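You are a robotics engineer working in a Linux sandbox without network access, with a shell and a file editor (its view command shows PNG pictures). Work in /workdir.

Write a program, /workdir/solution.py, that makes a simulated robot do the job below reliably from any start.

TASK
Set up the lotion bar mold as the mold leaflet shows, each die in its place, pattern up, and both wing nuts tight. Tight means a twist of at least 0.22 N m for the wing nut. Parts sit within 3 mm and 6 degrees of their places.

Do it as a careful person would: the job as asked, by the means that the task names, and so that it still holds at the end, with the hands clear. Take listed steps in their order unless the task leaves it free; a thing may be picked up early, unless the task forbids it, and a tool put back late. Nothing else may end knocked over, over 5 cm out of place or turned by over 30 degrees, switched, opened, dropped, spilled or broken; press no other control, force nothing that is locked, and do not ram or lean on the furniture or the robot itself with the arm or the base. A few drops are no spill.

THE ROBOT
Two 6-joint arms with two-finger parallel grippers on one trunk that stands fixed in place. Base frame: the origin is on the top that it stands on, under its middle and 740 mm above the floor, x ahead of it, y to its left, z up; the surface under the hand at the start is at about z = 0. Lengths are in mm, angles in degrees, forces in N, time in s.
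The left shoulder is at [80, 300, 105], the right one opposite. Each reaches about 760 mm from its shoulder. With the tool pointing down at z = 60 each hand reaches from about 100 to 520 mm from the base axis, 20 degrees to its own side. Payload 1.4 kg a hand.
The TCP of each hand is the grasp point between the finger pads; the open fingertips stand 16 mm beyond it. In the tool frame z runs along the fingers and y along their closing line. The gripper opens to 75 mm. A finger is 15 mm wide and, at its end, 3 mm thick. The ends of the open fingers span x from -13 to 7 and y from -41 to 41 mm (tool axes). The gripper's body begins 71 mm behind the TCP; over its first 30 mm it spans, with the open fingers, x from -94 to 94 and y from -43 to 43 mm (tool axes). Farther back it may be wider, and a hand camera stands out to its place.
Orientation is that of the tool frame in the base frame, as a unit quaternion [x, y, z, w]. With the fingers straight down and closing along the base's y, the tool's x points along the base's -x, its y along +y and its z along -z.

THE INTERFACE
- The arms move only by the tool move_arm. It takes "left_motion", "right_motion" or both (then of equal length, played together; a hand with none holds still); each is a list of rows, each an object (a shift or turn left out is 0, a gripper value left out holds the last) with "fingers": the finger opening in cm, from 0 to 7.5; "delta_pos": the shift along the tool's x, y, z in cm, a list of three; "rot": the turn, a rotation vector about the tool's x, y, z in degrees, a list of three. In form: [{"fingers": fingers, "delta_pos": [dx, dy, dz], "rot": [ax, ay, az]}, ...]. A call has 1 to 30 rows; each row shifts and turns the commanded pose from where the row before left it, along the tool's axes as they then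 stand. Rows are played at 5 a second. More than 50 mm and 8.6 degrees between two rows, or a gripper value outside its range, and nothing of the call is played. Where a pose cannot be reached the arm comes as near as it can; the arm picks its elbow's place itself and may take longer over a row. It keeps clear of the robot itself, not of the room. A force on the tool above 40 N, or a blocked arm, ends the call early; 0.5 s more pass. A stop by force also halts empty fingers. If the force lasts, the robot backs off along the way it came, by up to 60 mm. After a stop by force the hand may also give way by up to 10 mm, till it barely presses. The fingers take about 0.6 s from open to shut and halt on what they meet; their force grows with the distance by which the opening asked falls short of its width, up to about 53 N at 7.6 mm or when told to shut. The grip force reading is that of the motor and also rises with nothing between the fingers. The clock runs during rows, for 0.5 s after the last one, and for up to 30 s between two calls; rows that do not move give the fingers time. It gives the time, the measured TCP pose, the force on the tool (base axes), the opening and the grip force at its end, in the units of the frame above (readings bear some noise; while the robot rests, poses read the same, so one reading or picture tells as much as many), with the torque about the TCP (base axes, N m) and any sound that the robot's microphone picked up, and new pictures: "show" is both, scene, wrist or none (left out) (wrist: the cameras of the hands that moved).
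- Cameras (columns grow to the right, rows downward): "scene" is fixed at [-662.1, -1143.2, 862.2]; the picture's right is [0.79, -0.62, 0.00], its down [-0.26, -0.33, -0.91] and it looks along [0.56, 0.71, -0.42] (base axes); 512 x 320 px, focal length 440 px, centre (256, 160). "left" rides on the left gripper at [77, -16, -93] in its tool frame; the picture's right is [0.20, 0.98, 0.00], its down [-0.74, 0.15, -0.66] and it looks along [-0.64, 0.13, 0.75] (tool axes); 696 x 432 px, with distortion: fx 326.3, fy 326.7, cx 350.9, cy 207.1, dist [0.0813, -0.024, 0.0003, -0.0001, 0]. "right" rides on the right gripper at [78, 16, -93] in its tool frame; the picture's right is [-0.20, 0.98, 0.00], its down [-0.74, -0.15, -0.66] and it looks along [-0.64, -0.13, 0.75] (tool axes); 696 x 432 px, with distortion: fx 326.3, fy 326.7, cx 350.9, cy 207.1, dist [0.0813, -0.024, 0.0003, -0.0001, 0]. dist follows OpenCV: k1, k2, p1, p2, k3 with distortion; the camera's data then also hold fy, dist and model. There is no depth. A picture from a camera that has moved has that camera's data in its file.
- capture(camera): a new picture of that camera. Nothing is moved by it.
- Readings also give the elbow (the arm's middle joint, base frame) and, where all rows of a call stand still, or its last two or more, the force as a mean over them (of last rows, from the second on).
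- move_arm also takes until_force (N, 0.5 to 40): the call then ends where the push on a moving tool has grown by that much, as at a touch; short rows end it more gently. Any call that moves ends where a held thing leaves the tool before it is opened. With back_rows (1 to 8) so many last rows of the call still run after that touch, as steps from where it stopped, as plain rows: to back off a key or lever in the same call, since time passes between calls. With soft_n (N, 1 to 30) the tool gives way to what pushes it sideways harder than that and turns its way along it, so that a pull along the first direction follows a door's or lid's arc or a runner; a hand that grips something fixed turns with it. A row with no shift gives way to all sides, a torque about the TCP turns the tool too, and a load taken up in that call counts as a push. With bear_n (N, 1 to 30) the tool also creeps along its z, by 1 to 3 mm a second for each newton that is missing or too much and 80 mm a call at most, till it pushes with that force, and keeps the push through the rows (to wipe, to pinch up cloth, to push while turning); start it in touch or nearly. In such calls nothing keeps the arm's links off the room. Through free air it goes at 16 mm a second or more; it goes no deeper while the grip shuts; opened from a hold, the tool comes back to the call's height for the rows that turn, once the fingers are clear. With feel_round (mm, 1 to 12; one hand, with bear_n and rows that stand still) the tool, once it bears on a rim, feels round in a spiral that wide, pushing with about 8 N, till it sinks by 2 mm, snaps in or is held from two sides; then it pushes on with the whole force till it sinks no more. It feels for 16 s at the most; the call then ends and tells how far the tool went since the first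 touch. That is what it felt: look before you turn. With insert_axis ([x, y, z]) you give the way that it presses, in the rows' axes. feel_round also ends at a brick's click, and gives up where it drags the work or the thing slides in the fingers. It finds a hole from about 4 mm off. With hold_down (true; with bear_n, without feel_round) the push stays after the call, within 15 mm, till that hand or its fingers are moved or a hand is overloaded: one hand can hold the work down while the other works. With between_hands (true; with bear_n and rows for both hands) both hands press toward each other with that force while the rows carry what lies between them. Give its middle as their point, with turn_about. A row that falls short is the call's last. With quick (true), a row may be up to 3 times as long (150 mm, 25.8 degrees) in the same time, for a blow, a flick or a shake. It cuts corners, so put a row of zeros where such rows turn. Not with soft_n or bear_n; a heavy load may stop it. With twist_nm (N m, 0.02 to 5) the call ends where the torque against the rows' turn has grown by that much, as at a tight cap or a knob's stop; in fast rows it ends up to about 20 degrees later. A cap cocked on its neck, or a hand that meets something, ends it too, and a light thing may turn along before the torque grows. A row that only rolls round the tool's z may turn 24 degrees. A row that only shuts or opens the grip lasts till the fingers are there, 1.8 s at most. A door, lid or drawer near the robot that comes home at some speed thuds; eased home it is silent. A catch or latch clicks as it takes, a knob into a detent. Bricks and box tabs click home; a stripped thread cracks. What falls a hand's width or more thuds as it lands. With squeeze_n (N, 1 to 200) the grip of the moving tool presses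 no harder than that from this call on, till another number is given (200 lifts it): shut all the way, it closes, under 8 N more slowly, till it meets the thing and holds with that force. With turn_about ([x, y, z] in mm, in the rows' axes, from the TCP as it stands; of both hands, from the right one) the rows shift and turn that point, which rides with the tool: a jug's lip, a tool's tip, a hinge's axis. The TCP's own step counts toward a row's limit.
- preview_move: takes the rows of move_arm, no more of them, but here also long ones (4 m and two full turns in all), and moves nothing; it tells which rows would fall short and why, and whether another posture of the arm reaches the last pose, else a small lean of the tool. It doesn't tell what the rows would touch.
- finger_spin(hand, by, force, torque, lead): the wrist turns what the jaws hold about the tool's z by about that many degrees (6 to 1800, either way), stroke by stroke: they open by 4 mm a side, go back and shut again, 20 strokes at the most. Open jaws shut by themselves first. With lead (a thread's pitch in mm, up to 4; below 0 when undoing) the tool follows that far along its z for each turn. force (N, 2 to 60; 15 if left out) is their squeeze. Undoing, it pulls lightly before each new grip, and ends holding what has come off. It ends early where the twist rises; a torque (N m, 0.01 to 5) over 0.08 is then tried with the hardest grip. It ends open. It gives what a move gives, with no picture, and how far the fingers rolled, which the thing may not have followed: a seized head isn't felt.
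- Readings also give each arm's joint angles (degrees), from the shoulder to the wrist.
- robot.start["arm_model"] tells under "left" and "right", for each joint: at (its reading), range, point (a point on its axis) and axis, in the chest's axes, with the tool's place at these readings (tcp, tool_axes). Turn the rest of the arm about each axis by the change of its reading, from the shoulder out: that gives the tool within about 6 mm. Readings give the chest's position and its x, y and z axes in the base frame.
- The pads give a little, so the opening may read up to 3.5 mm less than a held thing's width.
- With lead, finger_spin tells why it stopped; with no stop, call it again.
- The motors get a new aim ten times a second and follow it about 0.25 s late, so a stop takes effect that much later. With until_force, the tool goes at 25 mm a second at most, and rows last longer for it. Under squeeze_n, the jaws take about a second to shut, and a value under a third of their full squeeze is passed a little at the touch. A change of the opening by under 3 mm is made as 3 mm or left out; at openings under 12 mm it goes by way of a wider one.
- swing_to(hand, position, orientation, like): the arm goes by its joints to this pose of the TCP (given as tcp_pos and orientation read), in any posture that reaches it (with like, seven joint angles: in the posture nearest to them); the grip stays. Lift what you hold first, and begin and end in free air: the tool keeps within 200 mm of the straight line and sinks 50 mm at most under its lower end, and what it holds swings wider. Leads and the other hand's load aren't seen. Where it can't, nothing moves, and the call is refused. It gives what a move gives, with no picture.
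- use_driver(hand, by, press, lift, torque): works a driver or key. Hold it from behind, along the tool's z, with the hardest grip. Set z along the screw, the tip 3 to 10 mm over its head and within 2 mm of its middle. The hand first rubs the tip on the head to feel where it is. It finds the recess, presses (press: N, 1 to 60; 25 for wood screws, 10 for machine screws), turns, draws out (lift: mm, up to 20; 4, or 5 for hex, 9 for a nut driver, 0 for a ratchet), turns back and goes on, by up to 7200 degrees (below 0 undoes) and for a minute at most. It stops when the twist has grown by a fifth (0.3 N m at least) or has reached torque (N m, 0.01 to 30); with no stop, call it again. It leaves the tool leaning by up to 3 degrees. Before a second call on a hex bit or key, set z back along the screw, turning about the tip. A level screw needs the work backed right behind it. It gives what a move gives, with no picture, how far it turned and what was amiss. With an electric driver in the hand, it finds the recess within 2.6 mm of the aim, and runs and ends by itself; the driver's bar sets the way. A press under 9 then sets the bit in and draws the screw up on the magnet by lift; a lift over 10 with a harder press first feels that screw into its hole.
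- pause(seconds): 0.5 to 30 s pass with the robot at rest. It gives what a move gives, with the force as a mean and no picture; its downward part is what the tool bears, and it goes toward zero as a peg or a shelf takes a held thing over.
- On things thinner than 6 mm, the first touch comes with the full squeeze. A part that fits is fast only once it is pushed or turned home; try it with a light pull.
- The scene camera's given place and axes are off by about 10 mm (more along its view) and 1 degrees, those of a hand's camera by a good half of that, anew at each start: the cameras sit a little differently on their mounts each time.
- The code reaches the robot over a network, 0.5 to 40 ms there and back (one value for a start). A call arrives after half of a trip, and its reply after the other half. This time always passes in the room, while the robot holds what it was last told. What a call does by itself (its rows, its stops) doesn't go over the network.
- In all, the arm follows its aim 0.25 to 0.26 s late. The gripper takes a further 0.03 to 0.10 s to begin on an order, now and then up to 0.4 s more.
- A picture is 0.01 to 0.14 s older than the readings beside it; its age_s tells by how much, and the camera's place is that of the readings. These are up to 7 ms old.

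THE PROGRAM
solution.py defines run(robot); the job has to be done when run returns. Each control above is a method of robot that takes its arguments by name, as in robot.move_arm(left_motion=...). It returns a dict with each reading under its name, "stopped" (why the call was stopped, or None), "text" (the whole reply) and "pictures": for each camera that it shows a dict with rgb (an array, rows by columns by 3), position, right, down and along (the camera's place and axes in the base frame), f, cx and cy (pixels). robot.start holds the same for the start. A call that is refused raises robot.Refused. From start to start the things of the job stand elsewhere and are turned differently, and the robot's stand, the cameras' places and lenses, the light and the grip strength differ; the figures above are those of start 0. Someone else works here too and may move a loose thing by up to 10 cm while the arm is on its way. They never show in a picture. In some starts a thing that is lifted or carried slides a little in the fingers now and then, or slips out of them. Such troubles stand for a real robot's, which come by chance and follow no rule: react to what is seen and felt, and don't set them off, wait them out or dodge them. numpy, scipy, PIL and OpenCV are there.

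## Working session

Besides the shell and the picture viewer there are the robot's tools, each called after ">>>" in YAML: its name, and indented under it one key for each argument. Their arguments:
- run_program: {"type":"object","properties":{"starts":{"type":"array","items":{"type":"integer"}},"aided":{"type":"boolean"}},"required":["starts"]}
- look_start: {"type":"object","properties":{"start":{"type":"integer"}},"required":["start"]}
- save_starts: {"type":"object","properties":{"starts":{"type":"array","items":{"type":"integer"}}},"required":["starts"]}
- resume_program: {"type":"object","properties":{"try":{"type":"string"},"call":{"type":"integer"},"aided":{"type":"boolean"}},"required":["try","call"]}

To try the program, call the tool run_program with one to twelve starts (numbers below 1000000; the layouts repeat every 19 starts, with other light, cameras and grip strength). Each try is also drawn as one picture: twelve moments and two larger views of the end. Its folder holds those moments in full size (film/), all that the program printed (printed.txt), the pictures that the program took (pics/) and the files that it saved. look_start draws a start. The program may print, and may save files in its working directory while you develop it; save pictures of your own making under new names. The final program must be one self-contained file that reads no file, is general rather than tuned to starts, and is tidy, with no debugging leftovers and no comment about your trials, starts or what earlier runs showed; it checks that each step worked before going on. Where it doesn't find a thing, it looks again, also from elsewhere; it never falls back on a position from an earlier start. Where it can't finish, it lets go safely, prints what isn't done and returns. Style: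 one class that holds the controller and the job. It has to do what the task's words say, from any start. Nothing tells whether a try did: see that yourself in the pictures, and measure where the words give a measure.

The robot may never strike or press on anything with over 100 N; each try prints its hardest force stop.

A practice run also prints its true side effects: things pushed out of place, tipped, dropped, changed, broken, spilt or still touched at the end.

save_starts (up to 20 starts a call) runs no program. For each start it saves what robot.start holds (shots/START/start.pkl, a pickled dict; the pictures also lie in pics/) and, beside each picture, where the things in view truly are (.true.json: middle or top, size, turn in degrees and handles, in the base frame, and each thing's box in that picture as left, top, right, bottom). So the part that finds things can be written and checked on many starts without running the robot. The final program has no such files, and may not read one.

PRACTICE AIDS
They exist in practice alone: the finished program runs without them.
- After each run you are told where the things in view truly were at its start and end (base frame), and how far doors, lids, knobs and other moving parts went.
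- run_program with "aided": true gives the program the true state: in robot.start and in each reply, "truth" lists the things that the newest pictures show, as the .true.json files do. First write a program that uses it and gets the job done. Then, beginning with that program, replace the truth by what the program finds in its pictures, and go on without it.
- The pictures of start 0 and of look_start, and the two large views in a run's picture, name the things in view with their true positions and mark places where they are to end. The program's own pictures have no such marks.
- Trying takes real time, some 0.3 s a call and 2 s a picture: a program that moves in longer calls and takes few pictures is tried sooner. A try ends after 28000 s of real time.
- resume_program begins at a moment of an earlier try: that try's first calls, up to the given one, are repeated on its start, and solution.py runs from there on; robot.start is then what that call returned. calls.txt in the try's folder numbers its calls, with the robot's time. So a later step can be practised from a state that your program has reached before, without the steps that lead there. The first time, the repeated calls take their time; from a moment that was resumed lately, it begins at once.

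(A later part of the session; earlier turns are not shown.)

>>> run_program:
  starts: [191,192,193,194,195,196,197,198,199,200]
  aided: false

```text
start 191: the program ran to its end; ended at 1329 s after 1038 calls; force stops 0; side effects: none; picture: runs/053_start191/film.png
truly, at the start (base frame, mm): mold plate middle [293.0, 201.0, 43.0], turned 55.0 degrees; honeycomb die middle [230.0, -126.0, 12.0], turned -85.0 degrees; flower die middle [238.0, -213.0, 12.0], turned -85.0 degrees; leaf die middle [222.0, -38.0, 12.0], turned -85.0 degrees; grooved side wall middle [290.0, 531.0, 28.0], turned -86.0 degrees; grooved side wall middle [360.0, 536.0, 28.0], turned -86.0 degrees; divider middle [380.0, -13.0, 25.0], turned -85.0 degrees; divider middle [386.0, -78.0, 25.0], turned -85.0 degrees; divider middle [392.0, -144.0, 25.0], turned -85.0 degrees; divider middle [398.0, -210.0, 25.0], turned -85.0 degrees; clamp frame middle [450.0, 543.0, 19.0], turned -86.0 degrees; wing nut middle [300.0, -69.0, 16.0], turned -85.0 degrees; wing nut middle [309.0, -169.0, 16.0], turned -85.0 degrees; mold die tray middle [309.0, -118.0, 7.0], turned -85.0 degrees; mold leaflet middle [637.0, 430.0, 133.0], turned -90.0 degrees; mold wall tray middle [375.0, 537.0, 8.0], turned -86.0 degrees
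truly, at the end (base frame, mm): mold plate middle [290.0, 201.0, 43.0], turned 52.0 degrees; honeycomb die middle [255.0, 157.0, 24.0], turned -128.0 degrees; grooved side wall middle [308.0, 186.0, 34.0], turned 52.0 degrees; grooved side wall middle [271.0, 215.0, 34.0], turned -128.0 degrees; divider middle [307.0, 223.0, 37.0], turned 52.0 degrees; divider middle [272.0, 178.0, 37.0], turned 52.0 degrees; divider middle [341.0, 267.0, 37.0], turned 52.0 degrees; divider middle [238.0, 134.0, 37.0], turned 52.0 degrees; clamp frame middle [289.0, 200.0, 61.0], turned -128.0 degrees; wing nut middle [357.0, 288.0, 75.0], turned -88.0 degrees; wing nut middle [222.0, 114.0, 75.0], turned 75.0 degrees; mold die tray middle [309.0, -119.0, 7.0], turned -85.0 degrees; mold wall tray middle [375.0, 537.0, 8.0], turned -86.0 degrees; mold leaflet middle [637.0, 430.0, 133.0], turned -90.0 degrees; stick leaflet middle [637.0, -20.0, 133.0], turned -90.0 degrees
The mold is set up and both wing nuts are tight.

start 192: the program ran to its end; ended at 1332 s after 1075 calls; force stops 0; side effects: none; picture: runs/053_start192/film.png
truly, at the start (base frame, mm): mold plate middle [371.0, 74.0, 43.0], turned 169.0 degrees; honeycomb die middle [238.0, -203.0, 12.0], turned -104.0 degrees; flower die middle [216.0, -288.0, 12.0], turned -104.0 degrees; leaf die middle [259.0, -118.0, 12.0], turned -104.0 degrees; grooved side wall middle [249.0, 430.0, 28.0], turned -91.0 degrees; grooved side wall middle [319.0, 429.0, 28.0], turned -91.0 degrees; divider middle [417.0, -147.0, 25.0], turned -104.0 degrees; divider middle [401.0, -211.0, 25.0], turned -104.0 degrees; divider middle [384.0, -275.0, 25.0], turned -104.0 degrees; divider middle [368.0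, -339.0, 25.0], turned -104.0 degrees; clamp frame middle [409.0, 427.0, 19.0], turned -91.0 degrees; wing nut middle [323.0, -173.0, 16.0], turned -104.0 degrees; wing nut middle [298.0, -270.0, 16.0], turned -104.0 degrees; mold die tray middle [315.0, -223.0, 7.0], turned -104.0 degrees; mold wall tray middle [334.0, 429.0, 8.0], turned -91.0 degrees; mold leaflet middle [629.0, 339.0, 133.0], turned -90.0 degrees
truly, at the end (base frame, mm): mold plate middle [333.0, 130.0, 43.0], turned -135.0 degrees; honeycomb die middle [372.0, 170.0, 24.0], turned 45.0 degrees; flower die middle [333.0, 130.0, 24.0], turned 45.0 degrees; leaf die middle [293.0, 90.0, 24.0], turned -135.0 degrees; grooved side wall middle [316.0, 147.0, 34.0], turned -135.0 degrees; grooved side wall middle [350.0, 113.0, 34.0], turned 45.0 degrees; divider middle [392.0, 190.0, 37.0], turned 45.0 degrees; clamp frame middle [333.0, 130.0, 61.0], turned -135.0 degrees; wing nut middle [255.0, 52.0, 75.0], turned -105.0 degrees; wing nut middle [411.0, 208.0, 75.0], turned -111.0 degrees; mold die tray middle [315.0, -223.0, 7.0], turned -104.0 degrees; mold wall tray middle [334.0, 429.0, 8.0], turned -91.0 degrees; mold leaflet middle [629.0, 339.0, 133.0], turned -90.0 degrees; stick leaflet middle [637.0, -120.0, 133.0], turned -90.0 degrees
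The mold is set up and both wing nuts are tight.

start 193: the program ran to its end; ended at 1317 s after 1041 calls; force stops 0; side effects: none; picture: runs/053_start193/film.png
truly, at the start (base frame, mm): mold plate middle [334.0, 129.0, 43.0], turned 22.0 degrees; honeycomb die middle [219.0, -239.0, 12.0], turned -89.0 degrees; flower die middle [221.0, -327.0, 12.0], turned -89.0 degrees; leaf die middle [217.0, -151.0, 12.0], turned -89.0 degrees; grooved side wall middle [260.0, 481.0, 28.0], turned -108.0 degrees; grooved side wall middle [326.0, 459.0, 28.0], turned -108.0 degrees; divider middle [377.0, -137.0, 25.0], turned -89.0 degrees; divider middle [378.0, -203.0, 25.0], turned -89.0 degrees; divider middle [380.0, -269.0, 25.0], turned -89.0 degrees; divider middle [381.0, -335.0, 25.0], turned -89.0 degrees; clamp frame middle [411.0, 431.0, 19.0], turned -108.0 degrees; wing nut middle [293.0, -187.0, 16.0], turned -89.0 degrees; wing nut middle [295.0, -287.0, 16.0], turned -89.0 degrees; mold die tray middle [299.0, -237.0, 7.0], turned -89.0 degrees; mold wall tray middle [340.0, 454.0, 8.0], turned -108.0 degrees; mold leaflet middle [637.0, 330.0, 133.0], turned -90.0 degrees
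truly, at the end (base frame, mm): mold plate middle [323.0, 138.0, 43.0], turned 50.0 degrees; honeycomb die middle [287.0, 95.0, 24.0], turned -130.0 degrees; flower die middle [323.0, 138.0, 24.0], turned 50.0 degrees; leaf die middle [359.0, 181.0, 24.0], turned 50.0 degrees; grooved side wall middle [341.0, 123.0, 34.0], turned 50.0 degrees; grooved side wall middle [305.0, 153.0, 34.0], turned -130.0 degrees; divider middle [377.0, 202.0, 37.0], turned 49.0 degrees; divider middle [341.0, 159.0, 37.0], turned 50.0 degrees; divider middle [269.0, 73.0, 37.0], turned 50.0 degrees; clamp frame middle [323.0, 138.0, 61.0], turned -130.0 degrees; wing nut middle [394.0, 222.0, 75.0], turned -98.0 degrees; wing nut middle [252.0, 53.0, 75.0], turned -99.0 degrees; mold die tray middle [299.0, -237.0, 7.0], turned -89.0 degrees; mold wall tray middle [340.0, 454.0, 8.0], turned -108.0 degrees; mold leaflet middle [637.0, 330.0, 133.0], turned -90.0 degrees; stick leaflet middle [637.0, -120.0, 133.0], turned -90.0 degrees
The mold is set up and both wing nuts are tight.

start 194: the program ran to its end; ended at 1323 s after 1043 calls; force stops 0; side effects: none; picture: runs/053_start194/film.png
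truly, at the start (base frame, mm): mold plate middle [338.0, 135.0, 43.0], turned -155.0 degrees; honeycomb die middle [270.0, -210.0, 12.0], turned -78.0 degrees; flower die middle [289.0, -296.0, 12.0], turned -78.0 degrees; leaf die middle [251.0, -124.0, 12.0], turned -78.0 degrees; grooved side wall middle [254.0, 434.0, 28.0], turned -68.0 degrees; grooved side wall middle [319.0, 460.0, 28.0], turned -68.0 degrees; divider middle [405.0, -79.0, 25.0], turned -78.0 degrees; divider middle [419.0, -143.0, 25.0], turned -78.0 degrees; divider middle [433.0, -208.0, 25.0], turned -78.0 degrees; divider middle [447.0, -272.0, 25.0], turned -78.0 degrees; clamp frame middle [403.0, 494.0, 19.0], turned -68.0 degrees; wing nut middle [332.0, -145.0, 16.0], turned -78.0 degrees; wing nut middle [354.0, -243.0, 16.0], turned -78.0 degrees; mold die tray middle [348.0, -193.0, 7.0], turned -78.0 degrees; mold wall tray middle [333.0, 466.0, 8.0], turned -68.0 degrees; mold leaflet middle [637.0, 330.0, 133.0], turned -90.0 degrees
truly, at the end (base frame, mm): mold plate middle [300.0, 169.0, 43.0], turned -134.0 degrees; honeycomb die middle [338.0, 209.0, 24.0], turned 46.0 degrees; flower die middle [300.0, 169.0, 24.0], turned -134.0 degrees; leaf die middle [261.0, 129.0, 24.0], turned -134.0 degrees; grooved side wall middle [283.0, 185.0, 34.0], turned -134.0 degrees; grooved side wall middle [317.0, 153.0, 34.0], turned 46.0 degrees; divider middle [358.0, 230.0, 37.0], turned 46.0 degrees; divider middle [319.0, 189.0, 37.0], turned 46.0 degrees; clamp frame middle [300.0, 169.0, 61.0], turned -134.0 degrees; wing nut middle [224.0, 90.0, 75.0], turned -93.0 degrees; wing nut middle [376.0, 248.0, 75.0], turned -102.0 degrees; mold die tray middle [348.0,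 -193.0, 7.0], turned -78.0 degrees; mold wall tray middle [333.0, 466.0, 8.0], turned -68.0 degrees; mold leaflet middle [637.0, 330.0, 133.0], turned -90.0 degrees; stick leaflet middle [637.0, -120.0, 133.0], turned -90.0 degrees
The mold is set up and both wing nuts are tight.

start 195: the program ran to its end; ended at 1339 s after 1084 calls; force stops 0; side effects: none; picture: runs/053_start195/film.png
truly, at the start (base frame, mm): mold plate middle [314.0, 98.0, 43.0], turned 47.0 degrees; honeycomb die middle [240.0, -208.0, 12.0], turned -87.0 degrees; flower die middle [244.0, -296.0, 12.0], turned -87.0 degrees; grooved side wall middle [253.0, 411.0, 28.0], turned -90.0 degrees; grooved side wall middle [323.0, 411.0, 28.0], turned -90.0 degrees; divider middle [396.0, -102.0, 25.0], turned -87.0 degrees; divider middle [399.0, -168.0, 25.0], turned -87.0 degrees; divider middle [402.0, -234.0, 25.0], turned -87.0 degrees; divider middle [405.0, -300.0, 25.0], turned -87.0 degrees; clamp frame middle [413.0, 412.0, 19.0], turned -90.0 degrees; wing nut middle [318.0, -255.0, 16.0], turned -87.0 degrees; mold wall tray middle [338.0, 411.0, 8.0], turned -90.0 degrees; mold die tray middle [320.0, -205.0, 7.0], turned -87.0 degrees; mold leaflet middle [600.0, 336.0, 133.0], turned -90.0 degrees; stick leaflet middle [637.0, -120.0, 133.0], turned -90.0 degrees
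truly, at the end (base frame, mm): mold plate middle [365.0, 123.0, 43.0], turned 57.0 degrees; honeycomb die middle [334.0, 77.0, 24.0], turned -123.0 degrees; grooved side wall middle [345.0, 136.0, 34.0], turned -123.0 degrees; grooved side wall middle [384.0, 111.0, 34.0], turned 57.0 degrees; divider middle [319.0, 53.0, 37.0], turned 57.0 degrees; clamp frame middle [364.0, 123.0, 61.0], turned -123.0 degrees; wing nut middle [305.0, 31.0, 75.0], turned 76.0 degrees; mold wall tray middle [338.0, 411.0, 8.0], turned -90.0 degrees; mold die tray middle [321.0, -205.0, 7.0], turned -87.0 degrees; mold leaflet middle [600.0, 336.0, 133.0], turned -90.0 degrees; stick leaflet middle [637.0, -120.0, 133.0], turned -90.0 degrees
The mold is set up and both wing nuts are tight.

start 196: the program ran to its end; ended at 1405 s after 1118 calls; force stops 0; side effects: none; picture: runs/053_start196/film.png
truly, at the start (base frame, mm): mold plate middle [291.0, 124.0, 43.0], turned 19.0 degrees; honeycomb die middle [205.0, -248.0, 12.0], turned -94.0 degrees; flower die middle [199.0, -336.0, 12.0], turned -94.0 degrees; leaf die middle [211.0, -160.0, 12.0], turned -94.0 degrees; grooved side wall middle [194.0, 445.0, 28.0], turned -88.0 degrees; grooved side wall middle [264.0, 448.0, 28.0], turned -88.0 degrees; divider middle [371.0, -160.0, 25.0], turned -94.0 degrees; divider middle [367.0, -226.0, 25.0], turned -94.0 degrees; divider middle [362.0, -292.0, 25.0], turned -94.0 degrees; divider middle [358.0, -358.0, 25.0], turned -94.0 degrees; clamp frame middle [354.0, 451.0, 19.0], turned -88.0 degrees; wing nut middle [283.0, -203.0, 16.0], turned -94.0 degrees; wing nut middle [276.0, -303.0, 16.0], turned -94.0 degrees; mold leaflet middle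 [575.0, 326.0, 133.0], turned -91.0 degrees; mold die tray middle [285.0, -253.0, 7.0], turned -94.0 degrees; mold wall tray middle [279.0, 448.0, 8.0], turned -88.0 degrees
truly, at the end (base frame, mm): mold plate middle [314.0, 152.0, 43.0], turned 52.0 degrees; honeycomb die middle [279.0, 108.0, 24.0], turned -128.0 degrees; flower die middle [314.0, 153.0, 24.0], turned -128.0 degrees; leaf die middle [348.0, 197.0, 24.0], turned 52.0 degrees; grooved side wall middle [332.0, 138.0, 34.0], turned 52.0 degrees; grooved side wall middle [295.0, 166.0, 34.0], turned -128.0 degrees; divider middle [365.0, 218.0, 37.0], turned 53.0 degrees; divider middle [262.0, 86.0, 37.0], turned 52.0 degrees; clamp frame middle [314.0, 153.0, 61.0], turned -128.0 degrees; wing nut middle [381.0, 239.0, 75.0], turned 91.0 degrees; wing nut middle [247.0, 65.0, 75.0], turned 83.0 degrees; mold die tray middle [285.0, -253.0, 7.0], turned -94.0 degrees; mold wall tray middle [279.0, 448.0, 8.0], turned -88.0 degrees; mold leaflet middle [575.0, 326.0, 133.0], turned -91.0 degrees; stick leaflet middle [587.0, -120.0, 133.0], turned -90.0 degrees
The mold is set up and both wing nuts are tight.

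start 197: the program ran to its end; ended at 1310 s after 1052 calls; force stops 0; side effects: none; picture: runs/053_start197/film.png
truly, at the start (base frame, mm): mold plate middle [291.0, 100.0, 43.0], turned -97.0 degrees; honeycomb die middle [237.0, -229.0, 12.0], turned -84.0 degrees; flower die middle [247.0, -317.0, 12.0], turned -84.0 degrees; leaf die middle [227.0, -142.0, 12.0], turned -84.0 degrees; grooved side wall middle [274.0, 474.0, 28.0], turned -103.0 degrees; grooved side wall middle [342.0, 458.0, 28.0], turned -103.0 degrees; divider middle [385.0, -113.0, 25.0], turned -84.0 degrees; divider middle [392.0, -179.0, 25.0], turned -84.0 degrees; divider middle [400.0, -244.0, 25.0], turned -84.0 degrees; divider middle [407.0, -310.0, 25.0], turned -84.0 degrees; clamp frame middle [430.0, 437.0, 19.0], turned -103.0 degrees; wing nut middle [306.0, -171.0, 16.0], turned -84.0 degrees; wing nut middle [317.0, -271.0, 16.0], turned -84.0 degrees; mold die tray middle [317.0, -220.0, 7.0], turned -84.0 degrees; mold wall tray middle [357.0, 454.0, 8.0], turned -103.0 degrees; mold leaflet middle [637.0, 330.0, 133.0], turned -90.0 degrees
truly, at the end (base frame, mm): mold plate middle [331.0, 150.0, 43.0], turned -112.0 degrees; honeycomb die middle [352.0, 201.0, 24.0], turned -112.0 degrees; flower die middle [331.0, 150.0, 24.0], turned 68.0 degrees; leaf die middle [310.0, 98.0, 24.0], turned -112.0 degrees; grooved side wall middle [309.0, 159.0, 34.0], turned -112.0 degrees; grooved side wall middle [353.0, 141.0, 34.0], turned 68.0 degrees; divider middle [363.0, 228.0, 37.0], turned 68.0 degrees; clamp frame middle [331.0, 151.0, 61.0], turned -112.0 degrees; wing nut middle [290.0, 48.0, 75.0], turned -73.0 degrees; wing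 nut middle [372.0, 252.0, 75.0], turned 95.0 degrees; mold die tray middle [317.0, -220.0, 7.0], turned -84.0 degrees; mold wall tray middle [357.0, 454.0, 8.0], turned -103.0 degrees; mold leaflet middle [637.0, 330.0, 133.0], turned -90.0 degrees; stick leaflet middle [637.0, -120.0, 133.0], turned -90.0 degrees
The mold is set up and both wing nuts are tight.

start 198: the program ran to its end; ended at 1408 s after 1134 calls; force stops 0; side effects: none; picture: runs/053_start198/film.png
truly, at the start (base frame, mm): mold plate middle [266.0, 131.0, 43.0], turned -144.0 degrees; honeycomb die middle [256.0, -190.0, 12.0], turned -104.0 degrees; flower die middle [235.0, -275.0, 12.0], turned -104.0 degrees; grooved side wall middle [278.0, 471.0, 28.0], turned -102.0 degrees; grooved side wall middle [347.0, 457.0, 28.0], turned -102.0 degrees; divider middle [436.0, -133.0, 25.0], turned -104.0 degrees; divider middle [420.0, -197.0, 25.0], turned -104.0 degrees; divider middle [403.0, -261.0, 25.0], turned -104.0 degrees; divider middle [387.0, -325.0, 25.0], turned -104.0 degrees; clamp frame middle [435.0, 439.0, 19.0], turned -102.0 degrees; wing nut middle [341.0, -160.0, 16.0], turned -104.0 degrees; wing nut middle [317.0, -257.0, 16.0], turned -104.0 degrees; mold die tray middle [334.0, -209.0, 7.0], turned -104.0 degrees; mold wall tray middle [362.0, 454.0, 8.0], turned -102.0 degrees; mold leaflet middle [636.0, 345.0, 133.0], turned -90.0 degrees; stick leaflet middle [637.0, -120.0, 133.0], turned -90.0 degrees
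truly, at the end (base frame, mm): mold plate middle [297.0, 156.0, 43.0], turned -129.0 degrees; honeycomb die middle [331.0, 200.0, 24.0], turned -129.0 degrees; grooved side wall middle [278.0, 170.0, 34.0], turned -129.0 degrees; grooved side wall middle [315.0, 141.0, 34.0], turned 51.0 degrees; divider middle [279.0, 134.0, 37.0], turned -129.0 degrees; divider middle [314.0, 177.0, 37.0], turned 51.0 degrees; divider middle [349.0, 222.0, 37.0], turned 51.0 degrees; clamp frame middle [296.0, 156.0, 61.0], turned -128.0 degrees; wing nut middle [228.0, 70.0, 75.0], turned 91.0 degrees; wing nut middle [365.0, 242.0, 75.0], turned -100.0 degrees; mold die tray middle [334.0, -210.0, 7.0], turned -104.0 degrees; mold wall tray middle [362.0, 454.0, 8.0], turned -102.0 degrees; mold leaflet middle [636.0, 345.0, 133.0], turned -90.0 degrees; stick leaflet middle [637.0, -120.0, 133.0], turned -90.0 degrees
The mold is set up and both wing nuts are tight.

start 199: the program ran to its end; ended at 1346 s after 1073 calls; force stops 0; side effects: none; picture: runs/053_start199/film.png
truly, at the start (base frame, mm): mold plate middle [359.0, 164.0, 43.0], turned 27.0 degrees; honeycomb die middle [259.0, -165.0, 12.0], turned -74.0 degrees; flower die middle [283.0, -250.0, 12.0], turned -74.0 degrees; leaf die middle [236.0, -81.0, 12.0], turned -74.0 degrees; grooved side wall middle [271.0, 470.0, 28.0], turned -84.0 degrees; grooved side wall middle [341.0, 477.0, 28.0], turned -84.0 degrees; divider middle [387.0, -27.0, 25.0], turned -74.0 degrees; divider middle [404.0, -90.0, 25.0], turned -74.0 degrees; divider middle [422.0, -154.0, 25.0], turned -74.0 degrees; divider middle [440.0, -217.0, 25.0], turned -74.0 degrees; clamp frame middle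 [430.0, 487.0, 19.0], turned -84.0 degrees; wing nut middle [318.0, -97.0, 16.0], turned -74.0 degrees; wing nut middle [345.0, -193.0, 16.0], turned -74.0 degrees; mold die tray middle [336.0, -144.0, 7.0], turned -74.0 degrees; mold wall tray middle [356.0, 479.0, 8.0], turned -84.0 degrees; mold leaflet middle [627.0, 374.0, 133.0], turned -92.0 degrees
truly, at the end (base frame, mm): mold plate middle [340.0, 179.0, 43.0], turned 58.0 degrees; honeycomb die middle [310.0, 132.0, 24.0], turned -123.0 degrees; flower die middle [340.0, 179.0, 24.0], turned -123.0 degrees; leaf die middle [370.0, 226.0, 24.0], turned 57.0 degrees; grooved side wall middle [360.0, 166.0, 34.0], turned 58.0 degrees; grooved side wall middle [320.0, 191.0, 34.0], turned -122.0 degrees; divider middle [355.0, 202.0, 37.0], turned 58.0 degrees; divider middle [325.0, 155.0, 37.0], turned 58.0 degrees; divider middle [385.0, 249.0, 37.0], turned 57.0 degrees; divider middle [295.0, 107.0, 37.0], turned 57.0 degrees; clamp frame middle [340.0, 178.0, 61.0], turned -122.0 degrees; wing nut middle [399.0, 271.0, 75.0], turned -88.0 degrees; wing nut middle [281.0, 86.0, 75.0], turned 80.0 degrees; mold wall tray middle [356.0, 479.0, 8.0], turned -84.0 degrees; mold die tray middle [336.0, -144.0, 7.0], turned -74.0 degrees; mold leaflet middle [627.0, 374.0, 133.0], turned -92.0 degrees
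The mold is set up and both wing nuts are tight.

start 200: the program ran to its end; ended at 1324 s after 1039 calls; force stops 0; side effects: none; picture: runs/053_start200/film.png
truly, at the start (base frame, mm): mold plate middle [377.0, 133.0, 43.0], turned 34.0 degrees; honeycomb die middle [237.0, -183.0, 12.0], turned -94.0 degrees; flower die middle [232.0, -270.0, 12.0], turned -94.0 degrees; leaf die middle [243.0, -95.0, 12.0], turned -94.0 degrees; grooved side wall middle [220.0, 506.0, 28.0], turned -91.0 degrees; grooved side wall middle [290.0, 504.0, 28.0], turned -91.0 degrees; divider middle [403.0, -94.0, 25.0], turned -94.0 degrees; divider middle [399.0, -159.0, 25.0], turned -94.0 degrees; divider middle [395.0, -225.0, 25.0], turned -94.0 degrees; divider middle [391.0, -291.0, 25.0], turned -94.0 degrees; clamp frame middle [380.0, 502.0, 19.0], turned -91.0 degrees; wing nut middle [315.0, -137.0, 16.0], turned -94.0 degrees; wing nut middle [309.0, -237.0, 16.0], turned -94.0 degrees; mold die tray middle [317.0, -188.0, 7.0], turned -94.0 degrees; mold leaflet middle [637.0, 380.0, 133.0], turned -90.0 degrees; mold wall tray middle [305.0, 504.0, 8.0], turned -91.0 degrees
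truly, at the end (base frame, mm): mold plate middle [360.0, 196.0, 43.0], turned 63.0 degrees; honeycomb die middle [334.0, 146.0, 24.0], turned -117.0 degrees; flower die middle [359.0, 196.0, 24.0], turned 63.0 degrees; leaf die middle [385.0, 246.0, 24.0], turned 63.0 degrees; grooved side wall middle [381.0, 185.0, 34.0], turned 63.0 degrees; grooved side wall middle [339.0, 207.0, 34.0], turned -117.0 degrees; divider middle [373.0, 221.0, 37.0], turned 62.0 degrees; divider middle [399.0, 270.0, 37.0], turned 62.0 degrees; divider middle [347.0, 171.0, 37.0], turned 63.0 degrees; divider middle [321.0, 121.0, 37.0], turned 63.0 degrees; clamp frame middle [359.0, 196.0, 61.0], turned -117.0 degrees; wing nut middle [410.0, 294.0, 75.0], turned -84.0 degrees; wing nut middle [309.0, 98.0, 75.0], turned -94.0 degrees; mold die tray middle [317.0, -188.0, 7.0], turned -94.0 degrees; mold wall tray middle [305.0, 504.0, 8.0], turned -91.0 degrees; mold leaflet middle [637.0, 380.0, 133.0], turned -90.0 degrees
The mold is set up and both wing nuts are tight.
```

```bash
cd /workdir; ls runs/053_start191 runs/053_start191/film; ls runs/053_start191/pics | wc -l; tail -5 runs/053_start191/calls.txt | cut -c1-250; cat runs/053_*/printed.txt; ls -la solution.py; cat dev/chk.py
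```

```text
runs/053_start191:
calls.txt
film
film.png
pics
printed.txt
solution.py

runs/053_start191/film:
00_0s.png
01_36s.png
02_89s.png
03_140s.png
04_197s.png
05_315s.png
06_436s.png
07_669s.png
08_783s.png
09_918s.png
10_1143s.png
11_1329s.png
484
1034 1321.9 s move_arm
1035 1322.6 s move_arm
1036 1324.0 s move_arm
1037 1324.9 s move_arm
1038 1329.2 s move_arm
The mold is set up and both wing nuts are tight.
The mold is set up and both wing nuts are tight.
The mold is set up and both wing nuts are tight.
The mold is set up and both wing nuts are tight.
The mold is set up and both wing nuts are tight.
The mold is set up and both wing nuts are tight.
The mold is set up and both wing nuts are tight.
The mold is set up and both wing nuts are tight.
The mold is set up and both wing nuts are tight.
The mold is set up and both wing nuts are tight.
-rw-r--r-- 1 agent agent 101654 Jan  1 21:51 solution.py
from rp import *
SE={'honeycomb die':[(-56.4,0,24,0)],'flower die':[(0,0,24,0)],'leaf die':[(56.4,0,24,0)],'grooved side wall':[(0,-23.5,34,0),(0,23.5,34,180)],
'divider':[(x,0,37,0) for x in SLOT_X],'clamp frame':[(0,0,61,0)],'wing nut':[(-110,0,75,0),(110,0,75,0)]}
for run in sys.argv[1:]:
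    last={};P=None;hard=0
    for d in logs(run):
        tr=d.get('truth',[])
        pl=[t for t in tr if t['name']=='mold plate']
        if not pl: continue
        P=pose(*pl[0]['centre'][:2],0,pl[0]['yaw'])
        for t in tr:
            for k,s in enumerate(SE.get(t['name'],[])):
                e=apply(inv(P),t['centre'])-s[:3]
                if norm(e[:2])<12: last[t['name'],k]=(e,wrap(t['yaw']-yaw_of(P)-s[3],360 if 'wall' in t['name'] else 180),t['tilt'],d['n'])
    worst=max(norm(v[0]) for v in last.values()); 
    print(run,len(last),'worst mm',round(worst,1),[k for k,v in last.items() if norm(v[0])==worst][0],'yaw',max(abs(round(v[1])) for k,v in last.items() if k[0] not in('wing nut','grooved side wall','divider')),'div',[round(v[1]) for k,v in last.items() if k[0]=='divider'],'walls',[round(v[1]) for k,v in last.items() if 'wall' in k[0]],'tilt',max(v[2] for v in last.values()))
```

View /workdir/runs/053_start195/film.png

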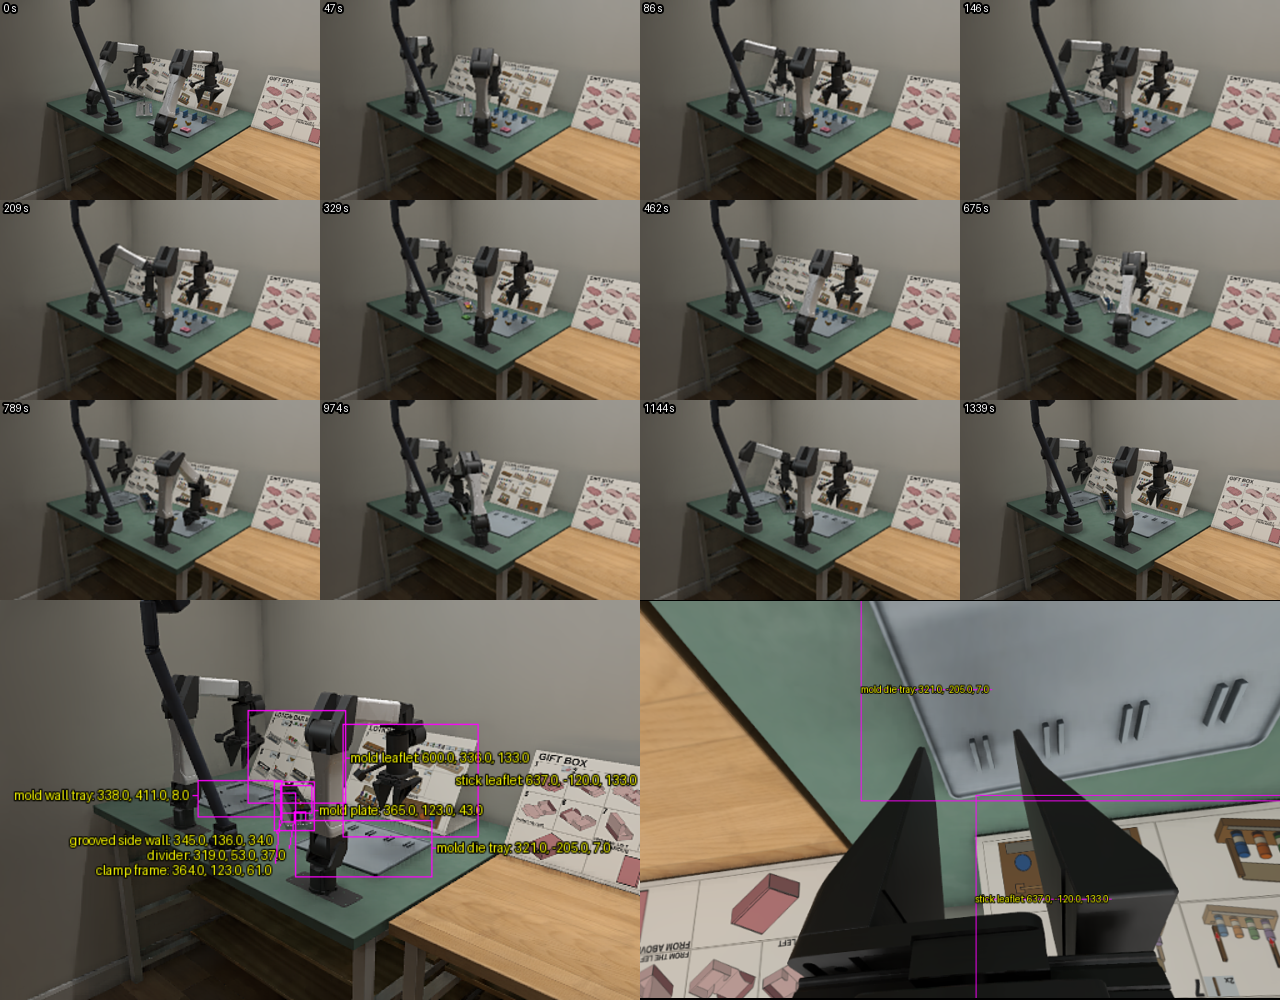

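```bash
cd /workdir; cat > dev/end053.py <<'E'
import numpy as np
# plate (x,y,yaw); then (kind,x,y,z,yaw) as reported truly at the end
R={191:((290,201,52),[('h',255,157,24,-128),('w',308,186,34,52),('w',271,215,34,-128),('d',307,223,37,52),('d',272,178,37,52),('d',341,267,37,52),('d',238,134,37,52),('F',289,200,61,-128),('n',357,288,75,0),('n',222,114,75,0)]),
192:((333,130,-135),[('h',372,170,24,45),('f',333,130,24,45),('l',293,90,24,-135),('w',316,147,34,-135),('w',350,113,34,45),('d',392,190,37,45),('F',333,130,61,-135),('n',255,52,75,0),('n',411,208,75,0)]),
193:((323,138,50),[('h',287,95,24,-130),('f',323,138,24,50),('l',359,181,24,50),('w',341,123,34,50),('w',305,153,34,-130),('d',377,202,37,49),('d',341,159,37,50),('d',269,73,37,50),('F',323,138,61,-130),('n',394,222,75,0),('n',252,53,75,0)]),
194:((300,169,-134),[('h',338,209,24,46),('f',300,169,24,-134),('l',261,129,24,-134),('w',283,185,34,-134),('w',317,153,34,46),('d',358,230,37,46),('d',319,189,37,46),('F',300,169,61,-134),('n',224,90,75,0),('n',376,248,75,0)]),
195:((365,123,57),[('h',334,77,24,-123),('w',345,136,34,-123),('w',384,111,34,57),('d',319,53,37,57),('F',364,123,61,-123),('n',305,31,75,0)]),
196:((314,152,52),[('h',279,108,24,-128),('f',314,153,24,-128),('l',348,197,24,52),('w',332,138,34,52),('w',295,166,34,-128),('d',365,218,37,53),('d',262,86,37,52),('F',314,153,61,-128),('n',381,239,75,0),('n',247,65,75,0)]),
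197:((331,150,-112),[('h',352,201,24,-112),('f',331,150,24,68),('l',310,98,24,-112),('w',309,159,34,-112),('w',353,141,34,68),('d',363,228,37,68),('F',331,151,61,-112),('n',290,48,75,0),('n',372,252,75,0)]),
198:((297,156,-129),[('h',331,200,24,-129),('w',278,170,34,-129),('w',315,141,34,51),('d',279,134,37,-129),('d',314,177,37,51),('d',349,222,37,51),('F',296,156,61,-128),('n',228,70,75,0),('n',365,242,75,0)]),
199:((340,179,58),[('h',310,132,24,-123),('f',340,179,24,-123),('l',370,226,24,57),('w',360,166,34,58),('w',320,191,34,-122),('d',355,202,37,58),('d',325,155,37,58),('d',385,249,37,57),('d',295,107,37,57),('F',340,178,61,-122),('n',399,271,75,0),('n',281,86,75,0)]),
200:((360,196,63),[('h',334,146,24,-117),('f',359,196,24,63),('l',385,246,24,63),('w',381,185,34,63),('w',339,207,34,-117),('d',373,221,37,62),('d',399,270,37,62),('d',347,171,37,63),('d',321,121,37,63),('F',359,196,61,-117),('n',410,294,75,0),('n',309,98,75,0)])}
SE={'h':[(-56.4,0,24,0)],'f':[(0,0,24,0)],'l':[(56.4,0,24,0)],'w':[(0,-23.5,34,0),(0,23.5,34,180)],'d':[(x,0,37,0) for x in(-84.6,-28.2,28.2,84.6)],'F':[(0,0,61,0)],'n':[(-110,0,75,0),(110,0,75,0)]}
for s,((px,py,a),things) in R.items():
    c,sn=np.cos(np.radians(a)),np.sin(np.radians(a)); out=[]
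    for k,x,y,z,yaw in things:
        p=np.array([c*(x-px)+sn*(y-py),-sn*(x-px)+c*(y-py),z])
        seat=min(SE[k],key=lambda q:np.linalg.norm(p-q[:3])); per=360 if k=='w' else 180
        out.append((np.linalg.norm(p-seat[:3]),0 if k=='n' else abs((yaw-a-seat[3]+per/2)%per-per/2)))
    print(s,len(things),'of 12 listed; worst %.1f mm, %d deg'%tuple(np.max(out,0)))
E
python3 dev/end053.py; ls runs/053_start195/pics | tail -30 | tr '\n' ' '; ls runs/053_start195/pics | grep -c png
```

```text
191 10 of 12 listed; worst 1.4 mm, 0 deg
192 9 of 12 listed; worst 0.9 mm, 0 deg
193 11 of 12 listed; worst 0.9 mm, 1 deg
194 10 of 12 listed; worst 1.3 mm, 0 deg
195 6 of 12 listed; worst 1.3 mm, 0 deg
196 10 of 12 listed; worst 1.3 mm, 1 deg
197 9 of 12 listed; worst 1.3 mm, 0 deg
198 9 of 12 listed; worst 1.5 mm, 1 deg
199 12 of 12 listed; worst 1.8 mm, 1 deg
200 12 of 12 listed; worst 1.5 mm, 1 deg
911_left.json 911_left.png 913_left.json 913_left.png 915_left.json 915_left.png 917_left.json 917_left.png 922_left.json 922_left.png 925_left.json 925_left.png 934_left.json 934_left.png 942_left.json 942_left.png 950_left.json 950_left.png 957_left.json 957_left.png 963_left.json 963_left.png 972_left.json 972_left.png 978_left.json 978_left.png 984_left.json 984_left.png 991_left.json 991_left.png 245
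```

```bash
cd /workdir; cat > dev/m053.py <<'E'
import glob,os,re,cv2,numpy as np,sys
tiles=[]
for s in sys.argv[1:]:
    fs=sorted(glob.glob(f'runs/053_start{s}/pics/*_left.png'),key=lambda f:int(os.path.basename(f).split('_')[0]))
    N=int(os.path.basename(fs[-1]).split('_')[0])
    best=None
    for f in fs:
        n=int(os.path.basename(f).split('_')[0])
        if n<0.64*N: continue
        im=cv2.imread(f).astype(np.float32)+4; b,g,r=im[...,0],im[...,1],im[...,2]
        pink=((r/g>1.35)&(b/g>0.95)&(r>50)).sum(); green=((g/b>1.35)&(g/r>1.1)&(g>45)).sum()
        sc=min(pink,green)
        if best is None or sc>best[0]: best=(sc,f,n)
    row=[]
    for f in (best[1],fs[-2],fs[-1]):
        im=cv2.resize(cv2.imread(f),(522,324),interpolation=cv2.INTER_AREA)
        cv2.putText(im,f'{s} {os.path.basename(f)[:-9]}',(5,20),0,0.6,(0,255,255),2); row.append(im)
    tiles.append(np.hstack(row))
cv2.imwrite('g.png',np.vstack(tiles))
E
python3 dev/m053.py 191 192 193 194 195; cp g.png g1.png; python3 dev/m053.py 196 197 198 199 200; cp g.png g2.png
```

```text
(no output)
```

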